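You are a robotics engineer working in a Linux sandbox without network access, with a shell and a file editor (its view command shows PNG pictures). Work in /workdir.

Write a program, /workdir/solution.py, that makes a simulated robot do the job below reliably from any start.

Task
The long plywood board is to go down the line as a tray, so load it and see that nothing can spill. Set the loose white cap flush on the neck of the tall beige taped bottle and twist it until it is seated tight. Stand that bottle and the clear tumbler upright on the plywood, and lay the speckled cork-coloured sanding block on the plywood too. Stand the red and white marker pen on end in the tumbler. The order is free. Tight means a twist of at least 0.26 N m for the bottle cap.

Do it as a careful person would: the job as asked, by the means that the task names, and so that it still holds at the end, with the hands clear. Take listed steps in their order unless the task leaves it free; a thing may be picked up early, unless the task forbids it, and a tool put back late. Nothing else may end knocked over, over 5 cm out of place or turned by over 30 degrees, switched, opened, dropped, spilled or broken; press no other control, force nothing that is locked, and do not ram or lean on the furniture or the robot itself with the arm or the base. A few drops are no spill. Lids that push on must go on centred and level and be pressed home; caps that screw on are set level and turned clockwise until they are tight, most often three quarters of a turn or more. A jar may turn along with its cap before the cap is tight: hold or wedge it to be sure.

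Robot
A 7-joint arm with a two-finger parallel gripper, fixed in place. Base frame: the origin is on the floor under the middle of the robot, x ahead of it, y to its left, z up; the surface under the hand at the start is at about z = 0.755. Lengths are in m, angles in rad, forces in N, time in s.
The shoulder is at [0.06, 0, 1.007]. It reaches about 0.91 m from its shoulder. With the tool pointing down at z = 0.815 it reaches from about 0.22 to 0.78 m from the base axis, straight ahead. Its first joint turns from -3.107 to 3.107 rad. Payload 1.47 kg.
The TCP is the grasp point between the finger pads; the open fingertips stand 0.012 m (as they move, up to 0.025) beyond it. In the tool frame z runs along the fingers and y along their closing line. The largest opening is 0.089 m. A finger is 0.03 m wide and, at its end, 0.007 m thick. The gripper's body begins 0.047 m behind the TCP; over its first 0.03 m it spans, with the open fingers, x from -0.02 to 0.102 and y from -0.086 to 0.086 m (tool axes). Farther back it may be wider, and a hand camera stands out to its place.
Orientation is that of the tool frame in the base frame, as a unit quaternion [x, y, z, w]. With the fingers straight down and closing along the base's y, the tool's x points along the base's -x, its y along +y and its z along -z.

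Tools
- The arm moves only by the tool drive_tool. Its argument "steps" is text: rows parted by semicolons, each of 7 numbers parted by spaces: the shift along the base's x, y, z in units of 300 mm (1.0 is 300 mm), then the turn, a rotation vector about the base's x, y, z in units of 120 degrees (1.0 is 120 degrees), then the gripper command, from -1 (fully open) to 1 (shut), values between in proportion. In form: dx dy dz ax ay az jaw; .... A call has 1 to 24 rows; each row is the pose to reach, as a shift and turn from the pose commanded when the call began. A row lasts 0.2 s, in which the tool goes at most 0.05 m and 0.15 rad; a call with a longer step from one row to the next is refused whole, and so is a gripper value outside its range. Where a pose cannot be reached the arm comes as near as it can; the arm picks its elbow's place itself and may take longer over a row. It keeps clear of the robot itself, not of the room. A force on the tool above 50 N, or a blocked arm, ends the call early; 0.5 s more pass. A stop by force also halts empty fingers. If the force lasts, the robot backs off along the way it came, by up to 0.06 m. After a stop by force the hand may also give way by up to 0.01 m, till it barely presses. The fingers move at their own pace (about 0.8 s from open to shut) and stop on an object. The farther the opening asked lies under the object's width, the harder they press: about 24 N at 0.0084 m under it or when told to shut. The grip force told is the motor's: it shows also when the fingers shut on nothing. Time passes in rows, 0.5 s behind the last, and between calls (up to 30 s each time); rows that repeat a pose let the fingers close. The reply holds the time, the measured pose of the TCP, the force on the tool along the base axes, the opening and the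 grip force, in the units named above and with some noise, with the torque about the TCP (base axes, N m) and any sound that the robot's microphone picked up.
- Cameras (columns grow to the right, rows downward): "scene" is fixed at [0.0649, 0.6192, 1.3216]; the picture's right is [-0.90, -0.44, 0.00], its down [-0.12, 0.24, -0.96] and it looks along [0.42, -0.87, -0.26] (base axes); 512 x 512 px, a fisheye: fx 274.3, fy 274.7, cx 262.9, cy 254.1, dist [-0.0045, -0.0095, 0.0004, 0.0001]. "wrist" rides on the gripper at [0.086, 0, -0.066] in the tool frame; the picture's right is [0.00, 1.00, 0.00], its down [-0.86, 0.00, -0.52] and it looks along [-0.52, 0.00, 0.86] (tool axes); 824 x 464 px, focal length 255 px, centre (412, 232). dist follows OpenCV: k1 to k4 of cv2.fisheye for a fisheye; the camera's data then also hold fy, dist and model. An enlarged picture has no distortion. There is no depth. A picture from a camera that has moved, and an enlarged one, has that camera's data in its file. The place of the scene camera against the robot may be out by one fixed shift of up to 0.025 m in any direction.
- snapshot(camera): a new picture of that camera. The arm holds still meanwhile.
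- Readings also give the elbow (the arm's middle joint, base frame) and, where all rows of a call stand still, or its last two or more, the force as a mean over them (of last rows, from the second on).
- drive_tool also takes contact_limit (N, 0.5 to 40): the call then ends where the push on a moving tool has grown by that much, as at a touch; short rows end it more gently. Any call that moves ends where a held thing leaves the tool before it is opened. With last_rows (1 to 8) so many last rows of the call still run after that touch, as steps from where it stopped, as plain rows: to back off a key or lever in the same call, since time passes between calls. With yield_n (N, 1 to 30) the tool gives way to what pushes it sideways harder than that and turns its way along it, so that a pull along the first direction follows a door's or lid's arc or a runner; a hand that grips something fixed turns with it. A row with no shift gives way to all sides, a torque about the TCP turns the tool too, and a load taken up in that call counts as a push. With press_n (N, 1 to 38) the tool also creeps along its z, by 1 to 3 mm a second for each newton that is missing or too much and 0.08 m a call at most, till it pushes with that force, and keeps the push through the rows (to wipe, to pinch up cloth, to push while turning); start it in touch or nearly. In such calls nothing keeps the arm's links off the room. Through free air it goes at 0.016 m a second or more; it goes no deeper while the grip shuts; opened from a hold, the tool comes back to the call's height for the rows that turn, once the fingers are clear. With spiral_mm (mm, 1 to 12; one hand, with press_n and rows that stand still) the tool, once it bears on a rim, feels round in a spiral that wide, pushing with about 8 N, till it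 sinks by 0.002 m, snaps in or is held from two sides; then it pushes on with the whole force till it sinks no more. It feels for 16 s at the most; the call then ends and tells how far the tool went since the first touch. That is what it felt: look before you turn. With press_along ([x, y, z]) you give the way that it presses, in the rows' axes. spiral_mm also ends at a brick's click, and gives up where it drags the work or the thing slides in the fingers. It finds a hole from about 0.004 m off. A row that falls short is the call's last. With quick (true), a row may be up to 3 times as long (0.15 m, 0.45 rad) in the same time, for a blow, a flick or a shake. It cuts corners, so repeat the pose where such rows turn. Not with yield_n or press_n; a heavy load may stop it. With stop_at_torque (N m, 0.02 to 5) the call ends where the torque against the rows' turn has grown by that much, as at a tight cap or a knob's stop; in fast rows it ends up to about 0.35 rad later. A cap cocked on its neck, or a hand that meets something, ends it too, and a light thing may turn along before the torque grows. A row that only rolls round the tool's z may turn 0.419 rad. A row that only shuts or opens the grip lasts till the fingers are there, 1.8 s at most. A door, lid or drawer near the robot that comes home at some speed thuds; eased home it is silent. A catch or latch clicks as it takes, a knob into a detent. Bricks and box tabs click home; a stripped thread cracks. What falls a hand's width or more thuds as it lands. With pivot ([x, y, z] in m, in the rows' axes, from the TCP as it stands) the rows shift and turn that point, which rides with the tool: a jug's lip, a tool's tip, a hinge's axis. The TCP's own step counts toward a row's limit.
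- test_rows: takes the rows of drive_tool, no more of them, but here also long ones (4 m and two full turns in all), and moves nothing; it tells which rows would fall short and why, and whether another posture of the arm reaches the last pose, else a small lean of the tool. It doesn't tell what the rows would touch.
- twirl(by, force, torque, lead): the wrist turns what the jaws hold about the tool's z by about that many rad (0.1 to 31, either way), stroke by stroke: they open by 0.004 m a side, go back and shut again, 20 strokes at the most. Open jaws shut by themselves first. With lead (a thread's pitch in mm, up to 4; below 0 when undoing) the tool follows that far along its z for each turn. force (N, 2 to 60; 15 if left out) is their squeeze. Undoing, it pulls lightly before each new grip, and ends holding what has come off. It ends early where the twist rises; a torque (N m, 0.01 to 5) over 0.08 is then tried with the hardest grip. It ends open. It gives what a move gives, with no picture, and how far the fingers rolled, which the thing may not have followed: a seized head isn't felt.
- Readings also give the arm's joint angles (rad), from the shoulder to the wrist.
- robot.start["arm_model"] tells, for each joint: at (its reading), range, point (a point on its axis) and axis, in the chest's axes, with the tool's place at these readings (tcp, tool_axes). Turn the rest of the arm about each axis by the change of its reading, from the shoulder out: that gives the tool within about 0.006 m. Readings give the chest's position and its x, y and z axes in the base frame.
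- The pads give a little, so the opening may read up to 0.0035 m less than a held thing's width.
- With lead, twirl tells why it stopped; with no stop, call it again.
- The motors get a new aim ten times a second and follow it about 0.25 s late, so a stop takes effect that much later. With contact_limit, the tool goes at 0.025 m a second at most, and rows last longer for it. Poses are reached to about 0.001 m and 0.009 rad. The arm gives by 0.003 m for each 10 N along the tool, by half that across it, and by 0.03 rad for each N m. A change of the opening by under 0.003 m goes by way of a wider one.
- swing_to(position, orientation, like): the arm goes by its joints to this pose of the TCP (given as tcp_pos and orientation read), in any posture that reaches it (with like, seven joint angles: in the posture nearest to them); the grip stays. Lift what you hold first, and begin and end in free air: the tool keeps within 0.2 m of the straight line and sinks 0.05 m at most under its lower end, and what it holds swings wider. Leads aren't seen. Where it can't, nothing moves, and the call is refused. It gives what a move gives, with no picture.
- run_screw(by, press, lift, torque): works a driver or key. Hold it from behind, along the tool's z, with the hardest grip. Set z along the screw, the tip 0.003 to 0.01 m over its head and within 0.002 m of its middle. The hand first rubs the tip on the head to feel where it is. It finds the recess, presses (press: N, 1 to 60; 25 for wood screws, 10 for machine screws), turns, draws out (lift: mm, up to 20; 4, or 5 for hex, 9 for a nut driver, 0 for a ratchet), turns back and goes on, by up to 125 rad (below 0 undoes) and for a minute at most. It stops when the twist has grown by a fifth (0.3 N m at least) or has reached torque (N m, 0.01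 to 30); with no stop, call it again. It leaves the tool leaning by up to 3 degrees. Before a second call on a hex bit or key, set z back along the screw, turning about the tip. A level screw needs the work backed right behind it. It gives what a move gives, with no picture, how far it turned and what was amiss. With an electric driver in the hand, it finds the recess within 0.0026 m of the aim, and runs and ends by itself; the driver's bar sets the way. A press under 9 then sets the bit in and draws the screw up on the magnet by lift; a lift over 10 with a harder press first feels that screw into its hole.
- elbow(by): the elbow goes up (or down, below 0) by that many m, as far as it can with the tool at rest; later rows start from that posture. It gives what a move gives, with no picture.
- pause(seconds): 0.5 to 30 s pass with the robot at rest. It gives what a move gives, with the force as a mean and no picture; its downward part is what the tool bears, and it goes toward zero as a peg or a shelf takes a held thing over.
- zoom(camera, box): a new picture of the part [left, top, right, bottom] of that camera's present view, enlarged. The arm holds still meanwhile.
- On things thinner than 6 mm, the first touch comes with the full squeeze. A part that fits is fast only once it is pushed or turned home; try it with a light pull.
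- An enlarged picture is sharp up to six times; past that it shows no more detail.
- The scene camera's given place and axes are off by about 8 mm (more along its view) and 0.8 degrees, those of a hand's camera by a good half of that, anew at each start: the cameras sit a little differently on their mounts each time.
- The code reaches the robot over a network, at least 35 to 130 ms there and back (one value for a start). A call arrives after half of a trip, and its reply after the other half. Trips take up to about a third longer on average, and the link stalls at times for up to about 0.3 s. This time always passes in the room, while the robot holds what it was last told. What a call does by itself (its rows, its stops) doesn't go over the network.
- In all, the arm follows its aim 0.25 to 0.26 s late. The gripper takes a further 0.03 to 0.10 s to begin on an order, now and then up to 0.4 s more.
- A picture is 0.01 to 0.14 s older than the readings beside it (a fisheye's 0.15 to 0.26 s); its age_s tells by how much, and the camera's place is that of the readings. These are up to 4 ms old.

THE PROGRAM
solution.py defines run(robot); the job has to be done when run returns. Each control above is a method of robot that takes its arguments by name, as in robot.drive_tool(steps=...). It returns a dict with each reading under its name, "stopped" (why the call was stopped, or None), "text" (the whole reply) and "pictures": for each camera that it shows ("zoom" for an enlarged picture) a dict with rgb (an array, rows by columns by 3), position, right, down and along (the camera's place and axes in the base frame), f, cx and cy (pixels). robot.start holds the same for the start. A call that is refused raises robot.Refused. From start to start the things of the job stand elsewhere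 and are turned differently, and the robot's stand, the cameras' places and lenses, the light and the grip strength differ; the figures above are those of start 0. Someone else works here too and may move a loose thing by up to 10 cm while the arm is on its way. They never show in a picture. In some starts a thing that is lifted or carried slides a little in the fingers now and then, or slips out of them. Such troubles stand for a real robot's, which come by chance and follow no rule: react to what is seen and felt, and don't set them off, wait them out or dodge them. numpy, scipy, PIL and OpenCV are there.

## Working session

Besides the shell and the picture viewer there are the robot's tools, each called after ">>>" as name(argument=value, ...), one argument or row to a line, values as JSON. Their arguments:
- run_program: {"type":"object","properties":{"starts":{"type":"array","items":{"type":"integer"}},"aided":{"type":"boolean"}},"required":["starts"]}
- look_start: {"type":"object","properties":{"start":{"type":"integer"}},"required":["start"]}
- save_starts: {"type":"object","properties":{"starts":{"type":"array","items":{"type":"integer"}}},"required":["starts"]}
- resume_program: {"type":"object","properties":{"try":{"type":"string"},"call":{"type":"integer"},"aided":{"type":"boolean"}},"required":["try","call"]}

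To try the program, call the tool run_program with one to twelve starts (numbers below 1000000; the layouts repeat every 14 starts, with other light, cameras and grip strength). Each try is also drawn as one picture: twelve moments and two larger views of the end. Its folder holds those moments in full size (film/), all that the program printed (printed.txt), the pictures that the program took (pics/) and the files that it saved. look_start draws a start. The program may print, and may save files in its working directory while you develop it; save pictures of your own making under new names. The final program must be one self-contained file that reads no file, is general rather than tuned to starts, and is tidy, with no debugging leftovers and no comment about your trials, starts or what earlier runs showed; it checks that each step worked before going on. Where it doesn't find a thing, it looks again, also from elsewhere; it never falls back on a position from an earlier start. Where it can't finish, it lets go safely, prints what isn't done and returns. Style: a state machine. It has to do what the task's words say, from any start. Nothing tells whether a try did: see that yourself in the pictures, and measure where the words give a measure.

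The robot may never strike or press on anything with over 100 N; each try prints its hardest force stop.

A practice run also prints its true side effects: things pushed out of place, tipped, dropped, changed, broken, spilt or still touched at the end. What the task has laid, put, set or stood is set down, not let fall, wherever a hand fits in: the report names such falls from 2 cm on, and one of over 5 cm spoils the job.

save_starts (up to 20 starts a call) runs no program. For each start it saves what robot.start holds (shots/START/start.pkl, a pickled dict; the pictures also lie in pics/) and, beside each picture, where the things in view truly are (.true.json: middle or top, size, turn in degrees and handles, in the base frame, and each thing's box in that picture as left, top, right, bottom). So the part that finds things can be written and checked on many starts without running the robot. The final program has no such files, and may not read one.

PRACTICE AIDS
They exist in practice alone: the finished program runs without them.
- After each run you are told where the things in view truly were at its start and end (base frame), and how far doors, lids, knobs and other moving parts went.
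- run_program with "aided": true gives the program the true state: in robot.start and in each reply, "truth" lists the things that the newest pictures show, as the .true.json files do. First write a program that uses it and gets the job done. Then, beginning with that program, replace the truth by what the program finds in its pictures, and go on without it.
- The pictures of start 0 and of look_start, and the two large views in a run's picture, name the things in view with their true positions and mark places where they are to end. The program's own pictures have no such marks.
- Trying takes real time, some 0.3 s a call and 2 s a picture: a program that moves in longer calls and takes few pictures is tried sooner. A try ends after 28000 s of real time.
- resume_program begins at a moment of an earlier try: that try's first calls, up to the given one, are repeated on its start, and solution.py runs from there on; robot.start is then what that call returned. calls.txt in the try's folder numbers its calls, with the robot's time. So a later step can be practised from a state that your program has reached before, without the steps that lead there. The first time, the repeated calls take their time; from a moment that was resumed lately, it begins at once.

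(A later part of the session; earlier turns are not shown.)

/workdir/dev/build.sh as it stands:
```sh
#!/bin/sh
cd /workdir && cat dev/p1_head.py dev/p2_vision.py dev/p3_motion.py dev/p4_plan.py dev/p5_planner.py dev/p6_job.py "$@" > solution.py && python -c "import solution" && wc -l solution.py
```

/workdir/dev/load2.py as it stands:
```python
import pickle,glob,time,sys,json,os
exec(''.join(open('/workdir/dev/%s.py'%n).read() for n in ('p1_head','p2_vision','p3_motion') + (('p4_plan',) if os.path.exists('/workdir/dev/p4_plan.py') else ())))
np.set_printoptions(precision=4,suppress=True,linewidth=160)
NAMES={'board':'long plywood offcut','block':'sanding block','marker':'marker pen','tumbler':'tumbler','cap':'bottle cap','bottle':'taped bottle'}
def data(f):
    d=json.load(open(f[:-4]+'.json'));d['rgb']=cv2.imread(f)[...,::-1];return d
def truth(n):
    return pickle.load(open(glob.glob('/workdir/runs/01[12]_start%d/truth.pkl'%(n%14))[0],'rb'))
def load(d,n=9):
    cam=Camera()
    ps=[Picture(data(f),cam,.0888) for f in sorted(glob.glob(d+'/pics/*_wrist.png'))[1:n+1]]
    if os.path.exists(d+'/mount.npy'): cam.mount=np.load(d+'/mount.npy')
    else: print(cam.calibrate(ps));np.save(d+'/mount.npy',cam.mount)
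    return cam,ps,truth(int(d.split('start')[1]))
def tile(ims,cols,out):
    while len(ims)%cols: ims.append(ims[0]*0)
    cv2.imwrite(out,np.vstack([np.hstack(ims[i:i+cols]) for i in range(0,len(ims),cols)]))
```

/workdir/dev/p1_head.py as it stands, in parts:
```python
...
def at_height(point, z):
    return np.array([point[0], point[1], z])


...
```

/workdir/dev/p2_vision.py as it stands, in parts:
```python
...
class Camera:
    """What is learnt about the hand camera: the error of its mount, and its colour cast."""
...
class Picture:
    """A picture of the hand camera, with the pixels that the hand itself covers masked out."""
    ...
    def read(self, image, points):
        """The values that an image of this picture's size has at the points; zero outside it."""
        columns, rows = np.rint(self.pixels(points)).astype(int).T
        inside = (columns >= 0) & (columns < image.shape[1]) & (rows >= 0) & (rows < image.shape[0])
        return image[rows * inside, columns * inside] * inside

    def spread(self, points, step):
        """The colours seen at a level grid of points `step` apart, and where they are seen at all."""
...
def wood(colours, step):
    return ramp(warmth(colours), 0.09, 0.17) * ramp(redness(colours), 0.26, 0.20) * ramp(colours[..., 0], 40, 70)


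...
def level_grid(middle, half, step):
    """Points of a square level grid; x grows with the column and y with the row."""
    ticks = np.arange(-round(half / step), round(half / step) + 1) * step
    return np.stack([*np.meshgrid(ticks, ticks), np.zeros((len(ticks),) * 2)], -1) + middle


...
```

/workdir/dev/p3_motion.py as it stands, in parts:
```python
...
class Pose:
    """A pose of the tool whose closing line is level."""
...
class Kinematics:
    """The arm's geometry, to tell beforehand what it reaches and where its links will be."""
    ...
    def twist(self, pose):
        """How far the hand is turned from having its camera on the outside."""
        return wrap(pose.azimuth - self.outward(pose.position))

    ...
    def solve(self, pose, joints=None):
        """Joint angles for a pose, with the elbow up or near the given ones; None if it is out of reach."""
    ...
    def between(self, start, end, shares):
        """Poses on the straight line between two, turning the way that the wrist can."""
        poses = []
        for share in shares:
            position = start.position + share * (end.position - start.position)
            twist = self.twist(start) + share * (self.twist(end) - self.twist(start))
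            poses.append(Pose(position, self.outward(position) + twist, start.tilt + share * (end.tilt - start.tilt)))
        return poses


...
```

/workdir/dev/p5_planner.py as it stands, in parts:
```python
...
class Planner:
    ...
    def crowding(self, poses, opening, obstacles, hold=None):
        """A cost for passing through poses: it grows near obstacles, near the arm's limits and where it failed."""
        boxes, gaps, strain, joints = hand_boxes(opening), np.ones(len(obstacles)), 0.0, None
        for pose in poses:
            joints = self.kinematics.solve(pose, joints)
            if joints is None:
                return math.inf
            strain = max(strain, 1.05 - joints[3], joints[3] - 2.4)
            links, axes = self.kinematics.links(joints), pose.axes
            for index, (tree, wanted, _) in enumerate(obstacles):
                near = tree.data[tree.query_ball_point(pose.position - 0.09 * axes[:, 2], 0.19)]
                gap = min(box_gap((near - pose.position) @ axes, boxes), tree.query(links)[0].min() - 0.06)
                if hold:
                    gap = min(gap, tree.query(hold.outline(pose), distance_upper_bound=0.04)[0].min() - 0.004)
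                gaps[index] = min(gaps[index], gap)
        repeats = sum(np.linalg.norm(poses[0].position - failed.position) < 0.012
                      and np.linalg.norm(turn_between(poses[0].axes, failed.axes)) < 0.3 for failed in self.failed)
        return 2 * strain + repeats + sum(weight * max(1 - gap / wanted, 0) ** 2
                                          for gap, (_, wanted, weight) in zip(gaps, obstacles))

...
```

```bash
cd /workdir && cat > /tmp/dbg.py <<'EOF'
exec(open('/workdir/dev/load2.py').read()+open('/workdir/dev/p5_planner.py').read())
K=Kinematics(pickle.load(open('shots/0/start.pkl','rb')))
d=math.radians
a=Pose(np.array([.13,.545,.81]),d(-33),d(-20));b=Pose(np.array([.351,.547,.97]),d(62),d(52))
q=None
for p in K.between(a,b,np.linspace(0,1,14)):
    q=K.solve(p,q);print(p.position,round(K.twist(p),2),round(p.tilt,2),q)
EOF
python /tmp/dbg.py
```

```text
[0.13  0.545 0.81 ] -2.02 -0.35 [ 1.3569  0.4174 -0.0004  2.0166  0.5519  0.6552  1.4997]
[0.147  0.5452 0.8223] -1.86 -0.25 [ 1.3531  0.4248 -0.0152  1.9408  0.3728  0.7551  1.5205]
[0.164  0.5453 0.8346] -1.71 -0.16 [ 1.3557  0.4303 -0.0255  1.876   0.2244  0.8342  1.5078]
[0.181  0.5455 0.8469] -1.55 -0.06 [ 1.3624  0.4292 -0.0332  1.8309  0.0939  0.8861  1.4733]
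[0.198  0.5456 0.8592] -1.4 0.04 [ 1.3703  0.418  -0.0396  1.8111 -0.0269  0.9069  1.4254]
[0.215  0.5458 0.8715] -1.24 0.13 [ 1.3762  0.3952 -0.0453  1.8185 -0.143   0.8949  1.3709]
[0.232  0.5459 0.8838] -1.09 0.23 [ 1.3772  0.3615 -0.0509  1.8515 -0.2577  0.8506  1.3149]
[0.249  0.5461 0.8962] -0.93 0.33 [ 1.3698  0.3193 -0.0568  1.9047 -0.3736  0.7758  1.2613]
[0.266  0.5462 0.9085] -0.78 0.42 [ 1.3509  0.273  -0.0637  1.9707 -0.4934  0.673   1.2128]
[0.283  0.5464 0.9208] -0.62 0.52 [ 1.3176  0.2283 -0.0722  2.0402 -0.6199  0.5442  1.1717]
[0.3    0.5465 0.9331] -0.47 0.62 [ 1.2678  0.1923 -0.0832  2.1027 -0.758   0.3912  1.1422]
[0.317  0.5467 0.9454] -0.31 0.71 [ 1.2014  0.1736 -0.0981  2.1445 -0.9198  0.2161  1.1363]
[0.334  0.5468 0.9577] -0.16 0.81 [ 1.1236  0.1827 -0.1231  2.142  -1.1537  0.0235  1.2049]
[0.351 0.547 0.97 ] 0.0 0.91 [ 0.9436  0.2556 -0.0118  1.9071 -2.146  -0.1421  2.0601]
```

```bash
cd /workdir && python - <<'EOF'
s=open('/workdir/dev/p3_motion.py').read()
s=s.replace('''        """Poses on the straight line between two, turning the way that the wrist can."""''','''        """Poses on the straight line between two. The twist goes the way that the wrist can, and is over early."""''')
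s=s.replace('''            twist = self.twist(start) + share * (self.twist(end) - self.twist(start))
''','''            twist = self.twist(end) + (self.twist(start) - self.twist(end)) * max(1 - share / 0.85, 0.0) ** 1.5
''')
open('/workdir/dev/p3_motion.py','w').write(s)
s=open('/workdir/dev/p5_planner.py').read()
s=s.replace('''            joints = self.kinematics.solve(pose, joints)
            if joints is None:
''','''            joints = self.kinematics.solve(pose, joints)
            if joints is None and pose is not poses[0]:
                joints = self.kinematics.solve(pose)
            if joints is None:
''')
open('/workdir/dev/p5_planner.py','w').write(s)
EOF
dev/build.sh; python dev/t5.py
```

```text
1335 solution.py
0.639004650462591 0.24684623250593024 0.07595806407240897
runs/013_start16 9627
  block    tilt  25 tw  1.2 c 0.30 | tw  0.0 c 0.17 r 0.79 loc [-0.11  0.  ] | lift 0.025 n3 | 2.3s 0.4s
  tumbler  tilt  35 tw -1.4 c 0.35 | tw  0.0 c 0.00 r 0.81 loc [0. 0.] | lift 0.025 n3 | 4.5s 0.6s
  marker   tilt -20 tw -1.9 c 0.50 | tw  0.0 c 0.00 r 0.80 loc [-0.002 -0.01 ] | lift 0.065 n4 | 0.1s 5.5s
  cap      tilt -22 tw -2.2 c 0.55 | tw -1.4 c 0.35 r 0.56 loc [ 0.129 -0.318] | lift 0.289 n3 | 2.4s 0.8s
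  bottle   tilt  20 tw  0.0 c 0.00 | tw -0.0 c 1.52 r 0.64 loc [ 0.146 -0.239] | lift 0.025 n3 | 1.6s 0.1s
  bottle   tilt  55 tw  0.0 c 0.00 | tw  0.0 c 0.00 r 0.84 loc [ 0.11 -0.  ] | lift 0.025 n3 | 11.0s 0.2s
runs/013_start18 13065
  block    tilt   0 tw  1.2 c 0.36 | tw -0.2 c 0.05 r 0.59 loc [ 0.11 -0.  ] | lift 0.025 n3 | 0.3s 0.3s
  tumbler  tilt   0 tw  0.0 c 0.27 | tw  0.0 c 0.00 r 0.62 loc [0. 0.] | lift 0.065 n3 | 3.5s 4.2s
  marker   tilt -10 tw  1.0 c 0.27 | tw  0.0 c 0.00 r 0.61 loc [ 0.004 -0.009] | lift 0.145 n3 | 0.2s 10.9s
  cap      tilt -22 tw  2.2 c 0.98 | tw  0.0 c 0.00 r 0.48 loc [ 0.448 -0.157] | lift 0.289 n3 | 2.7s 0.9s
  bottle   tilt   0 tw  0.0 c 0.00 | tw  0.0 c 1.51 r 0.56 loc [ 0.397 -0.042] | lift 0.025 n3 | 1.6s 0.2s
  bottle   tilt  20 tw  0.0 c 0.00 | tw  0.0 c 0.00 r 0.67 loc [-0.11 -0.  ] | lift 0.025 n4 | 23.5s 11.4s
runs/013_start21 15251
  block    tilt  35 tw -1.9 c 0.58 | tw -0.2 c 0.11 r 0.68 loc [-0.11  0.  ] | lift 0.025 n3 | 2.1s 0.7s
  tumbler  tilt  57 tw -2.4 c 0.60 | tw  0.0 c 0.00 r 0.71 loc [0. 0.] | lift 0.040 n4 | 8.2s 13.2s
  marker   tilt -10 tw  0.2 c 0.27 | tw  0.0 c 0.00 r 0.70 loc [-0.003  0.01 ] | lift 0.065 n3 | 0.4s 8.7s
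  cap      tilt -30 tw  2.0 c 3.89 | tw  0.0 c 0.00 r 0.40 loc [-0.47  0.36] | lift 0.289 n3 | 2.7s 0.9s
  bottle   tilt   0 tw  0.0 c 0.00 | tw  0.0 c 1.44 r 0.48 loc [-0.381  0.225] | lift 0.025 n3 | 11.0s 0.1s
  bottle   tilt  35 tw  0.6 c 0.18 | tw -0.0 c 0.00 r 0.75 loc [ 0.11 -0.  ] | lift 0.025 n4 | 5.4s 10.5s
runs/013_start22 13628
  block    tilt  35 tw  1.2 c 0.49 | tw  0.0 c 0.11 r 0.81 loc [0.11 0.  ] | lift 0.025 n3 | 2.5s 0.5s
  tumbler  tilt  43 tw -2.2 c 0.55 | tw  0.0 c 0.00 r 0.83 loc [0. 0.] | lift 0.025 n3 | 8.9s 1.0s
  marker   tilt -10 tw  1.0 c 0.40 | tw  0.0 c 0.00 r 0.82 loc [0.002 0.01 ] | lift 0.025 n4 | 0.2s 6.6s
  cap      tilt -22 tw  1.6 c 0.57 | tw  0.0 c 0.00 r 0.48 loc [-0.23   0.523] | lift 0.289 n3 | 2.2s 0.8s
  bottle   tilt   0 tw  0.0 c 0.00 | tw  0.0 c 1.42 r 0.56 loc [-0.261  0.433] | lift 0.025 n3 | 1.6s 0.2s
  bottle   tilt  55 tw -0.2 c 0.05 | tw  0.0 c 0.00 r 0.85 loc [-0.11  0.  ] | lift 0.025 n3 | 10.3s 0.3s
runs/013_start24 11996
  block    tilt   0 tw  0.7 c 0.17 | tw -0.2 c 0.12 r 0.63 loc [ 0.11 -0.  ] | lift 0.025 n3 | 0.4s 0.3s
  tumbler  tilt   0 tw  0.0 c 0.00 | tw  0.0 c 0.00 r 0.66 loc [0. 0.] | lift 0.025 n4 | 1.3s 0.4s
  marker   tilt -20 tw -2.2 c 0.56 | tw  0.0 c 0.00 r 0.65 loc [ 0.003 -0.009] | lift 0.100 n4 | 0.1s 5.8s
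  cap      tilt -12 tw  0.0 c 0.00 | tw  0.0 c 0.00 r 0.44 loc [ 0.476 -0.272] | lift 0.289 n3 | 0.3s 0.1s
  bottle   tilt   0 tw  0.0 c 0.00 | tw  0.0 c 1.85 r 0.60 loc [ 0.428 -0.063] | lift 0.025 n3 | 1.1s 0.1s
  bottle   tilt  20 tw  0.0 c 0.00 | tw  0.0 c 0.00 r 0.70 loc [-0.11  0.  ] | lift 0.025 n4 | 9.4s 10.7s
runs/013_start26 14889
  block    tilt  25 tw -2.0 c 0.61 | tw -0.2 c 0.09 r 0.65 loc [0.11 0.  ] | lift 0.025 n3 | 0.9s 0.5s
  tumbler  tilt  50 tw -2.4 c 0.83 | tw  0.0 c 0.00 r 0.68 loc [0. 0.] | lift 0.040 n4 | 5.2s 6.9s
  marker   tilt -10 tw  0.9 c 0.24 | tw  0.0 c 0.00 r 0.67 loc [ 0.003 -0.009] | lift 0.065 n3 | 0.1s 6.7s
  cap      tilt -22 tw  0.2 c 0.05 | tw  0.0 c 0.00 r 0.45 loc [ 0.495 -0.285] | lift 0.289 n3 | 1.2s 0.1s
  bottle   tilt   0 tw  0.0 c 0.00 | tw  0.0 c 1.46 r 0.50 loc [ 0.39  -0.175] | lift 0.025 n3 | 5.0s 0.1s
  bottle   tilt  20 tw  0.0 c 0.00 | tw  0.0 c 0.12 r 0.72 loc [-0.11 -0.  ] | lift 0.025 n4 | 4.4s 3.8s
```

>>> run_program(
  starts=[28],
)

```text
start 28: the program ran to its end; ended at 772 s after 452 calls; force stops 0; side effects: none; picture: runs/014_start28/film.png
truly, at the start (base frame, m): taped bottle middle [0.515, 0.113, 0.881], turned -154.0 degrees; sanding block middle [0.142, 0.501, 0.77], turned 143.0 degrees; long plywood offcut middle [0.619, 0.521, 0.75], turned -123.0 degrees; tumbler middle [0.281, 0.231, 0.801], turned 92.0 degrees; marker pen middle [0.063, 0.612, 0.764], turned 95.0 degrees; ink pad middle [0.224, 0.378, 0.763], turned 135.0 degrees
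truly, at the end (base frame, m): taped bottle middle [0.707, 0.455, 0.879], turned 174.0 degrees; sanding block middle [0.529, 0.583, 0.768], turned 51.0 degrees; long plywood offcut middle [0.619, 0.521, 0.75], turned -123.0 degrees; tumbler middle [0.618, 0.521, 0.799], turned -163.0 degrees; marker pen middle [0.627, 0.528, 0.825], turned 43.0 degrees; bottle cap middle [0.707, 0.455, 1.002], turned -173.0 degrees
truly, parts that move: pliers handle turns from 0 (shut) to 30 (open) degrees: 0 at the start, 0 to 0 on the way, 0 at the end
oat64(-0.0)), ([0.52, 0.114, 1.074], np.float64(-0.0))]
    [0.304, 0.171, -0.07, 1.494, 0.012, 1.684, -0.005]
   spot bottle [0.5145 0.1126 0.755 ] yaw 0 score 0.83 off 0.5
   fit cap True [-0.8  0.  -2.3] [-0.5  0.8  0. ]
   spot bottle [0.5133 0.1136 0.755 ] yaw 0 score 0.92 off 2.0
   spot bottle [0.5132 0.1136 0.755 ] yaw 0 score 0.93 off 0.1
   spot bottle [0.5147 0.1128 0.755 ] yaw 0 score 0.84 off 1.7
   spot bottle [0.5155 0.1122 0.755 ] yaw 0 score 0.69 off 2.7
   grasp bottle [143.   0.] 0.0324 [0.288, -0.03, -0.044, 1.904, 0.003, 1.272, -2.503]
sunk 0.0029000000000001247 None
   spot bottle [0.515 0.113 0.755] yaw 0 score 0.89 off 1.9
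   spot bottle [0.5165 0.1135 0.755 ] yaw 0 score 0.81 off 1.5
   spot bottle [0.5166 0.1136 0.755 ] yaw 0 score 0.72 off 1.6
   grasp bottle [0. 0.] 0.0317 [0.243, -0.016, -0.002, 1.927, 0.003, 1.236, -0.005]
   route [([0.518, 0.113, 1.038], 0.0), ([0.582, 0.221, 1.038], np.float64(0.0)), ([0.582, 0.221, 1.029], np.float64(0.0))]
    [0.333, 0.328, 0.082, 1.44, -0.028, 1.388, 0.017]
   put down True -0.2 [ 0.8  0.4 -4.5] 0.0317
   spot bottle [0.5813 0.2186 0.747 ] yaw 0 score 0.91 off 1.3
   spot bottle [0.5811 0.2186 0.747 ] yaw 0 score 0.91 off 0.1
   spot bottle [0.5813 0.2188 0.747 ] yaw 0 score 0.83 off 0.3
   spot bottle [0.5814 0.2193 0.747 ] yaw 0 score 0.61 off 0.8
   grasp bottle [69.  0.] 0.0325 [0.372, 0.305, 0.033, 1.503, -0.014, 1.333, -1.19]
   press 7 [ 0.57  0.41 27.95] [-0.0019 -0.0015] [-0.1  0.  -0.5]
twist None [-0.03, -0.08, 0.23]
   press 5 [ 0.57  0.62 27.52] [-0.0016 -0.0035] [0.1 0.1 0. ]
twist stopped in row 3: the torque grew by the amount asked; the commanded pose is now the measured one [-0.01, -0.11, 0.04]
   spot bottle [0.5812 0.2183 0.747 ] yaw 0 score 0.90 off 0.3
   spot bottle [0.5811 0.2182 0.747 ] yaw 0 score 0.79 off 0.1
   spot bottle [0.5818 0.2188 0.747 ] yaw 0 score 0.75 off 0.8
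   grasp bottle [ 0. 35.] 0.0319 [0.398, -0.079, -0.002, 2.272, 0.012, 0.339, -0.016]
   route [([0.573, 0.214, 1.04], 0.0), ([0.702, 0.451, 1.04], np.float64(0.0)), ([0.702, 0.451, 1.038], np.float64(0.0))]
    [0.555, 0.698, 0.093, 1.101, -0.075, 0.731, 0.031]
   spot board [0.6198 0.5235 0.753 ] yaw 147 score 0.86 off 3.5
   put down True 0.2 [ 0.6 -0.3 -3.2] 0.0319
   spot bottle [0.7072 0.4546 0.753 ] yaw 0 score 0.89 off 4.4
   spot tumbler [0.6181 0.5205 0.753 ] yaw 0 score 0.70 off 1.0
   spot bottle [0.7071 0.4545 0.753 ] yaw 0 score 0.90 off 0.1
Not done: lay the block on the board.
```

```bash
cd /workdir && sed 's/np.float64//g' runs/014_start28/printed.txt | cut -c1-170 | awk 'NR<=30 || /:/' | head -70; sed 's/np.float64//g' runs/014_start28/printed.txt | grep -A45 -m1 "spot tumbler" | cut -c1-170
```

```text
   spot block [0.1422 0.5007 0.755 ] yaw 143 score 0.99 off 1.3
   spot block [0.1429 0.5002 0.755 ] yaw 143 score 0.97 off 0.8
   spot block [0.1428 0.4999 0.755 ] yaw 143 score 0.95 off 1.0
   grasp block [65. 35.] 0.0618 [1.126, 0.368, 0.065, 2.215, 1.04, 0.674, -2.192]
   route [([0.163, 0.485, 0.81], 1.1), ([0.512, 0.563, 0.81], (0.0)), ([0.512, 0.563, 0.808], (0.0))]
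    [1.311, 0.848, -0.443, 1.595, 1.023, 0.243, -0.73]
   spot board [0.6181 0.5216 0.753 ] yaw 147 score 0.99 off 1.8
   put down True -0.1 [-0.4 -0.5  0.2] 0.0618
   spot block [0.4913 0.5644 0.753 ] yaw 147 score 0.52 off 42.2
   spot block [0.4906 0.5634 0.753 ] yaw 147 score 0.52 off 43.2
   spot block [-0.0537  0.683   0.755 ] yaw 166 score 0.21 off 6.0
   spot block [-0.0732  0.6979  0.755 ] yaw 166 score 0.22 off 18.9
   spot block [0.493  0.5654 0.753 ] yaw 147 score 0.52 off 64.4
   spot block [0.489  0.5643 0.753 ] yaw 147 score 0.53 off 68.3
   spot block [0.49   0.5618 0.753 ] yaw 147 score 0.51 off 17.2
   spot block [0.4896 0.5622 0.753 ] yaw 147 score 0.51 off 17.5
CHECK: the block is not to be found
   spot block [0.4972 0.5609 0.753 ] yaw 147 score 0.53 off 38.9
   spot block [0.491  0.5633 0.753 ] yaw 147 score 0.52 off 43.0
   spot block [-0.0742  0.694   0.755 ] yaw 171 score 0.22 off 18.2
   spot block [-0.073   0.6984  0.755 ] yaw 166 score 0.21 off 20.1
   spot block [0.4929 0.5658 0.753 ] yaw 147 score 0.53 off 59.2
   spot block [0.4902 0.5634 0.753 ] yaw 147 score 0.54 off 62.8
   spot block [0.4912 0.5606 0.753 ] yaw 147 score 0.50 off 16.6
   spot block [0.4899 0.5621 0.753 ] yaw 147 score 0.50 off 17.5
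PICK: the block is not to be found
   spot block [0.4972 0.561  0.753 ] yaw 147 score 0.53 off 38.9
   spot block [0.49  0.564 0.753] yaw 147 score 0.52 off 43.6
   spot block [-0.0748  0.6902  0.755 ] yaw 166 score 0.21 off 16.3
   spot block [-0.0548  0.7098  0.755 ] yaw 99 score 0.22 off 24.8
PICK: the block is not to be found
PICK: the block is not to be found
PICK: the block is not to be found
PICK: the block is not to be found
PICK: the hand touched something on its way to the tumbler
DELIVER: the marker slipped out of the fingers
twist stopped in row 3: the torque grew by the amount asked; the commanded pose is now the measured one [-0.01, -0.11, 0.04]
Not done: lay the block on the board.
   spot tumbler [0.2814 0.2304 0.755 ] yaw 0 score 0.84 off 1.4
   spot tumbler [0.2752 0.2597 0.755 ] yaw 0 score 0.18 off 30.0
PICK: the hand touched something on its way to the tumbler
   spot bottle [0.5144 0.1126 0.755 ] yaw 0 score 0.85 off 0.3
   spot tumbler [0.3456 0.2392 0.755 ] yaw 0 score 0.84 off 64.8
   spot tumbler [0.3476 0.2396 0.755 ] yaw 0 score 0.93 off 2.0
   spot tumbler [0.3491 0.2392 0.755 ] yaw 0 score 0.90 off 1.5
   spot tumbler [0.3494 0.2386 0.755 ] yaw 0 score 0.79 off 2.1
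   grasp tumbler [-103.   25.] 0.0772 [0.775, 0.051, 0.113, 2.416, -0.503, 0.93, 2.344]
   route [([0.348, 0.24, 0.856], -1.8), ([0.619, 0.521, 0.856], (-0.0)), ([0.619, 0.521, 0.854], (-0.0))]
    [0.525, 0.904, 0.34, 1.222, -0.396, 0.639, 0.208]
   spot board [0.62   0.5213 0.753 ] yaw 146 score 0.97 off 1.6
   put down True 0.3 [ 0.5  0.2 -1.3] 0.0772
   spot tumbler [0.619  0.5199 0.753 ] yaw 0 score 0.82 off 0.3
   spot tumbler [0.6185 0.5202 0.753 ] yaw 0 score 0.80 off 0.6
   spot marker [0.0626 0.6097 0.755 ] yaw 95 score 0.85 off 3.7
   spot marker [0.0639 0.5982 0.755 ] yaw 95 score 0.76 off 11.6
   spot marker [0.0646 0.5878 0.755 ] yaw 95 score 0.68 off 22.0
   grasp marker [  5. -10.] 0.02 [1.546, 0.962, 0.056, 1.094, -0.065, 1.262, -0.051]
   route [([0.059, 0.642, 0.81], 0.1), ([0.441, 0.376, 0.929], (0.1)), ([0.618, 0.522, 0.968], (-0.0)), ([0.618, 0.522, 0.968], (-0.0))]
DELIVER: the marker slipped out of the fingers
   spot tumbler [0.6191 0.5204 0.753 ] yaw 0 score 0.81 off 0.6
   spot marker [0.06   0.6124 0.755 ] yaw 95 score 0.85 off 70.9
   spot marker [0.0604 0.6115 0.755 ] yaw 95 score 0.86 off 1.0
   spot marker [0.0617 0.5995 0.755 ] yaw 95 score 0.76 off 12.1
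   spot marker [0.0629 0.5887 0.755 ] yaw 95 score 0.68 off 23.0
   grasp marker [  5. -10.] 0.0192 [1.552, 0.958, 0.049, 1.101, -0.056, 1.253, -0.047]
   route [([0.058, 0.642, 0.809], 0.1), ([0.441, 0.376, 0.927], (0.1)), ([0.62, 0.522, 0.966], (-0.0)), ([0.62, 0.522, 0.966], (-0.0))]
    [1.066, 0.702, -0.29, 1.384, 2.152, 0.005, -1.941]
   spot tumbler [0.6232 0.5336 0.753 ] yaw 0 score 0.23 off 13.9
   put down True -1.5 [ 0.7 -0.4  0.2] 0.0192
   spot bottle [0.5149 0.1123 0.755 ] yaw 0 score 0.85 off 0.6
   spot cap [0.3858 0.1794 0.755 ] yaw 0 score 0.88 off 0.6
   spot cap [0.3866 0.1793 0.755 ] yaw 0 score 0.94 off 0.8
   spot cap [0.3863 0.1791 0.755 ] yaw 0 score 0.81 off 0.6
   grasp cap [  0. -12.] 0.0325 [0.466, 0.176, 0.04, 2.386, -0.012, 0.796, 0.009]
   route [([0.39, 0.182, 1.074], 0.0), ([0.52, 0.114, 1.074], (-0.0)), ([0.52, 0.114, 1.074], (-0.0))]
    [0.304, 0.171, -0.07, 1.494, 0.012, 1.684, -0.005]
   spot bottle [0.5145 0.1126 0.755 ] yaw 0 score 0.83 off 0.5
   fit cap True [-0.8  0.  -2.3] [-0.5  0.8  0. ]
   spot bottle [0.5133 0.1136 0.755 ] yaw 0 score 0.92 off 2.0
   spot bottle [0.5132 0.1136 0.755 ] yaw 0 score 0.93 off 0.1
   spot bottle [0.5147 0.1128 0.755 ] yaw 0 score 0.84 off 1.7
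   spot bottle [0.5155 0.1122 0.755 ] yaw 0 score 0.69 off 2.7
   grasp bottle [143.   0.] 0.0324 [0.288, -0.03, -0.044, 1.904, 0.003, 1.272, -2.503]
sunk 0.0029000000000001247 None
```

View /workdir/runs/014_start28/film.png

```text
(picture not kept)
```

```bash
cd /workdir/runs/014_start28 && cut -c1-110 calls.txt | awk 'NR>=20 && NR<=48'; grep -n zoom calls.txt | awk -F'[: ]+' '{printf "%s ", $2}'; echo; ls pics | grep zoom.png | tr '\n' ' '
```

```text
20 50.3 s zoom
21 56.2 s swing_to
22 57.5 s drive_tool
23 60.1 s drive_tool
24 60.1 s zoom
25 63.0 s drive_tool
26 65.7 s drive_tool
27 65.8 s zoom
28 68.8 s drive_tool
29 70.2 s drive_tool
30 75.7 s drive_tool
31 76.6 s drive_tool
32 77.6 s drive_tool
33 77.6 s zoom
34 82.7 s drive_tool
35 84.2 s drive_tool
36 85.6 s drive_tool
37 88.4 s drive_tool
38 89.7 s drive_tool
39 91.5 s swing_to
40 91.5 s zoom
41 94.7 s swing_to
42 94.7 s zoom
43 98.1 s swing_to
44 98.1 s snapshot
45 100.0 s swing_to
46 100.0 s snapshot
47 101.8 s swing_to
48 101.8 s snapshot
20 24 27 33 40 42 60 62 64 66 68 70 74 76 94 96 98 100 102 104 108 110 128 130 132 134 136 138 142 144 162 164 166 168 170 172 176 178 196 198 200 202 204 206 210 212 230 232 234 236 238 240 244 246 250 258 260 262 266 269 275 282 284 286 290 293 301 303 305 309 312 319 327 329 331 333 337 340 345 354 356 360 363 374 378 381 392 394 398 401 425 429 432 437 444 446 448 450 452 
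024_zoom.png 029_zoom.png 033_zoom.png 041_zoom.png 050_zoom.png 053_zoom.png 075_zoom.png 077_zoom.png 080_zoom.png 082_zoom.png 085_zoom.png 087_zoom.png 092_zoom.png 094_zoom.png 115_zoom.png 117_zoom.png 119_zoom.png 122_zoom.png 124_zoom.png 126_zoom.png 131_zoom.png 133_zoom.png 153_zoom.png 155_zoom.png 157_zoom.png 159_zoom.png 162_zoom.png 164_zoom.png 168_zoom.png 170_zoom.png 190_zoom.png 192_zoom.png 195_zoom.png 197_zoom.png 199_zoom.png 201_zoom.png 206_zoom.png 208_zoom.png 227_zoom.png 230_zoom.png 232_zoom.png 234_zoom.png 236_zoom.png 238_zoom.png 243_zoom.png 245_zoom.png 264_zoom.png 266_zoom.png 268_zoom.png 271_zoom.png 273_zoom.png 275_zoom.png 279_zoom.png 281_zoom.png 286_zoom.png 294_zoom.png 296_zoom.png 298_zoom.png 303_zoom.png 306_zoom.png 312_zoom.png 320_zoom.png 322_zoom.png 324_zoom.png 328_zoom.png 332_zoom.png 340_zoom.png 343_zoom.png 345_zoom.png 349_zoom.png 352_zoom.png 360_zoom.png 369_zoom.png 371_zoom.png 373_zoom.png 375_zoom.png 379_zoom.png 382_zoom.png 388_zoom.png 397_zoom.png 399_zoom.png 403_zoom.png 406_zoom.png 418_zoom.png 422_zoom.png 425_zoom.png 437_zoom.png 439_zoom.png 443_zoom.png 446_zoom.png 471_zoom.png 475_zoom.png 478_zoom.png 483_zoom.png 490_zoom.png 492_zoom.png 494_zoom.png 497_zoom.png 499_zoom.png 
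```

```bash
cd /workdir/runs/014_start28 && cat ../../dev/mont.py; python ../../dev/mont.py /tmp/o.png 4 400 $(for n in 050 041 298 303 306 328 349 352 360 369 371 375 388 397 403 406 425 446 483 490; do echo pics/${n}_zoom.png; done); awk 'NR>=291 && NR<=302' calls.txt
```

```text
import sys,cv2,numpy as np
out=sys.argv[1];cols=int(sys.argv[2]);w=int(sys.argv[3]);fs=sys.argv[4:]
ims=[]
for f in fs:
    im=cv2.imread(f)
    if im is None: print('missing',f);continue
    s=w/im.shape[1];im=cv2.resize(im,None,fx=s,fy=s,interpolation=cv2.INTER_AREA if s<1 else cv2.INTER_CUBIC)
    cv2.putText(im,'/'.join(f.split('/')[-3:])[-48:],(4,14),0,.45,(0,255,255),1)
    ims.append(im)
rows=[]
for i in range(0,len(ims),cols):
    r=ims[i:i+cols];h=max(x.shape[0] for x in r)
    row=np.zeros((h,w*cols,3),np.uint8)
    for j,x in enumerate(r): row[:x.shape[0],j*w:j*w+min(w,x.shape[1])]=x[:,:w]
    rows.append(row)
cv2.imwrite(out,np.vstack(rows))
291 495.5 s drive_tool
292 498.1 s drive_tool
293 498.1 s zoom
294 504.7 s drive_tool
295 512.5 s drive_tool
296 514.1 s drive_tool
297 515.5 s drive_tool
298 518.0 s drive_tool
299 519.8 s drive_tool
300 521.6 s swing_to
301 521.6 s zoom
302 524.3 s swing_to
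```

View /tmp/o.png

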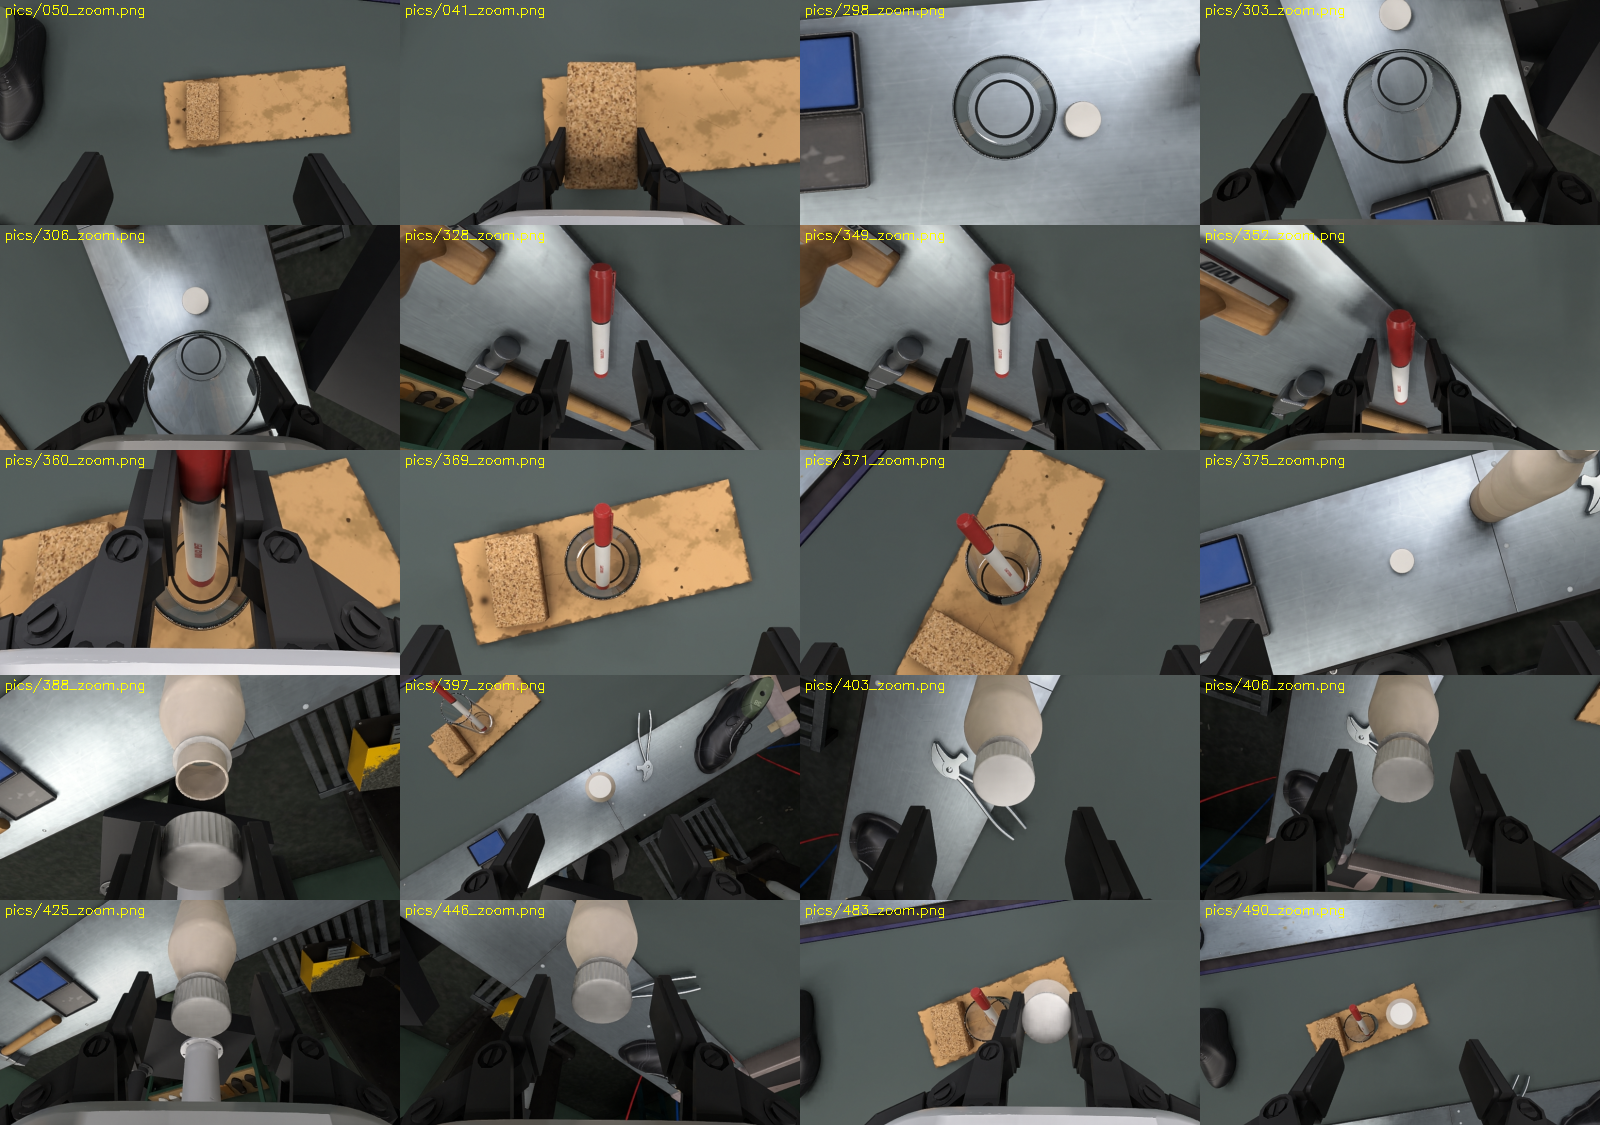

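```bash
cd /workdir && cat > /tmp/dbg.py <<'EOF'
exec(open('/workdir/dev/load2.py').read()+open('/workdir/dev/p5_planner.py').read())
K=Kinematics(pickle.load(open('shots/0/start.pkl','rb')));K.limits[3]=(.5,3.15)
for r in (.16,.2,.25,.3): print(r,K.solve(Pose(np.array([.06+r,0,.815]),0,0)))
def grain(p,c,step,half):
    col,seen=p.spread(level_grid(c,half,step),step)
    shade = np.log(col[..., 1] + 10)
    g = np.abs(cv2.GaussianBlur(shade, (0, 0), max(0.0006 / step, 0.3)) - cv2.GaussianBlur(shade, (0, 0), max(0.002 / step, 1.0)))
    size = 2 * max(round(0.005 / step), 1) + 1
    t=cv2.medianBlur(np.clip(g * 2000, 0, 255).astype(np.uint8), size) / 2000
    return np.percentile(t[seen],[10,50,90]).round(4)
d='runs/014_start28';cam,ps,T=load(d)
for f in ('050','053','369','497'):
    p=Picture(data(d+'/pics/%s_zoom.png'%f),cam,.0888)
    for st in (.0008,.002): print(f,p.focal,st,grain(p,np.array([.529,.583,.783]),st,.02),grain(p,np.array([.70,.47,.753]),st,.04))
for d in sorted(glob.glob('runs/01[12]*')):
    T=pickle.load(open(d+'/truth.pkl','rb'));cam=Camera();cam.mount=np.load(d+'/mount.npy')
    p=Picture(pickle.load(open(d+'/c_block.pkl','rb')),cam,.0888)
    print(d,[grain(p,at_height(T['sanding block']['centre'],.785),st,.02) for st in (.0008,.002)])
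EOF
python /tmp/dbg.py
```

```text
0.16 None
0.2 None
0.25 [-0.0005 -0.495  -0.0001  2.9956 -0.0001  0.641  -0.0003]
0.3 [-0.0004 -0.2821 -0.0001  2.8329 -0.0001  0.5907 -0.0002]
True
050 489.5 0.0008 [0.0295 0.0405 0.0545] [0.0015 0.005  0.011 ]
050 489.5 0.002 [0.022  0.0335 0.0535] [0.0015 0.005  0.011 ]
053 493.6 0.0008 [0.0315 0.0405 0.053 ] [0.001 0.005 0.011]
053 493.6 0.002 [0.0185 0.035  0.0515] [0.001  0.0045 0.0105]
369 759.4 0.0008 [0.034 0.045 0.058] [0.001  0.0055 0.012 ]
369 759.4 0.002 [0.0255 0.0355 0.0545] [0.001  0.0055 0.012 ]
497 779.4 0.0008 [0.033  0.0435 0.0575] [0.003 0.009 0.063]
497 779.4 0.002 [0.025  0.037  0.0525] [0.0025 0.0085 0.0575]
runs/011_start0 [array([0.0315, 0.044 , 0.0585]), array([0.0185, 0.0315, 0.047 ])]
runs/011_start1 [array([0.0295, 0.0435, 0.057 ]), array([0.0235, 0.0345, 0.0475])]
runs/011_start2 [array([0.0265, 0.0385, 0.0515]), array([0.0165, 0.029 , 0.0445])]
runs/011_start3 [array([0.029 , 0.0395, 0.0505]), array([0.021 , 0.0325, 0.045 ])]
runs/011_start4 [array([0.036, 0.047, 0.062]), array([0.0255, 0.039 , 0.0535])]
runs/011_start5 [array([0.028 , 0.0395, 0.0525]), array([0.022 , 0.033 , 0.0475])]
runs/011_start6 [array([0.0275, 0.0405, 0.053 ]), array([0.0205, 0.0335, 0.0465])]
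runs/012_start10 [array([0.031 , 0.0415, 0.0555]), array([0.0225, 0.0335, 0.047 ])]
runs/012_start11 [array([0.0315, 0.046 , 0.0585]), array([0.022 , 0.035 , 0.0505])]
runs/012_start12 [array([0.032, 0.046, 0.059]), array([0.0235, 0.0375, 0.052 ])]
runs/012_start13 [array([0.0335, 0.045 , 0.0565]), array([0.0275, 0.0395, 0.057 ])]
runs/012_start7 [array([0.0325, 0.044 , 0.056 ]), array([0.0235, 0.0345, 0.049 ])]
runs/012_start8 [array([0.0305, 0.043 , 0.057 ]), array([0.021 , 0.0345, 0.047 ])]
runs/012_start9 [array([0.033, 0.046, 0.059]), array([0.025 , 0.0345, 0.049 ])]
```

```bash
cd /workdir && cat > /tmp/dbg.py <<'EOF'
exec(open('/workdir/dev/load2.py').read()+open('/workdir/dev/p5_planner.py').read())
def g2(col,step):
    shade = cv2.GaussianBlur(np.log(col[..., 1] + 10), (0, 0), max(0.0006 / step, 0.3))
    dx, dy = np.gradient(shade, step*1000)
    xx, yy, xy = (cv2.GaussianBlur(a, (0, 0), 0.0025 / step) for a in (dx * dx, dy * dy, dx * dy))
    return np.sqrt(np.maximum((xx + yy) / 2 - np.hypot((xx - yy) / 2, xy), 0))
def grain(p,c,step,half):
    col,seen=p.spread(level_grid(c,half,step),step)
    return np.percentile(g2(col,step)[seen],[10,50,90]).round(4)
d='runs/014_start28';cam,ps,T=load(d);ims=[]
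for f in ('050','053','369','497'):
    p=Picture(data(d+'/pics/%s_zoom.png'%f),cam,.0888)
    for st in (.0008,.002):
        print(f,p.focal,st,grain(p,np.array([.529,.583,.783]),st,.02),grain(p,np.array([.70,.47,.753]),st,.04))
        col,seen=p.spread(level_grid(np.array([.55,.57,.783]),.12,st),st)
        ims.append(cv2.resize(np.clip(g2(col,st)*5000*wood(col,st),0,255).astype(np.uint8),(300,300)))
for p in ps:
    st=.0025;print(grain(p,np.array([.142,.501,.785]),st,.02),grain(p,np.array([.619,.521,.753]),st,.04)) if p.spread(level_grid(np.array([.142,.501,.785]),.02,st),st)[1].all() and p.spread(level_grid(np.array([.619,.521,.753]),.04,st),st)[1].any() else 0
tile(ims,4,'/tmp/o.png')
EOF
python /tmp/dbg.py
```

```text
050 489.5 0.0008 [0.0331 0.0463 0.0594] [0.0018 0.006  0.0129]
050 489.5 0.002 [0.0165 0.0218 0.0277] [0.0012 0.004  0.009 ]
053 493.6 0.0008 [0.0345 0.0465 0.0591] [0.0017 0.006  0.0129]
053 493.6 0.002 [0.0162 0.0212 0.027 ] [0.0011 0.0038 0.009 ]
369 759.4 0.0008 [0.0397 0.0531 0.0674] [0.0017 0.0064 0.015 ]
369 759.4 0.002 [0.0175 0.0226 0.0287] [0.0011 0.0042 0.0106]
497 779.4 0.0008 [0.0391 0.0528 0.0673] [0.0027 0.0071 0.0284]
497 779.4 0.002 [0.0172 0.0233 0.0292] [0.0018 0.0053 0.021 ]
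[0.0106 0.0145 0.0197] [0.0009 0.0023 0.0062]
[0.0108 0.0141 0.0189] [0.001  0.0028 0.0072]
[0.0109 0.0152 0.0201] [0.001  0.0026 0.0072]
[0.01   0.014  0.0183] [0.0009 0.0022 0.0061]
```

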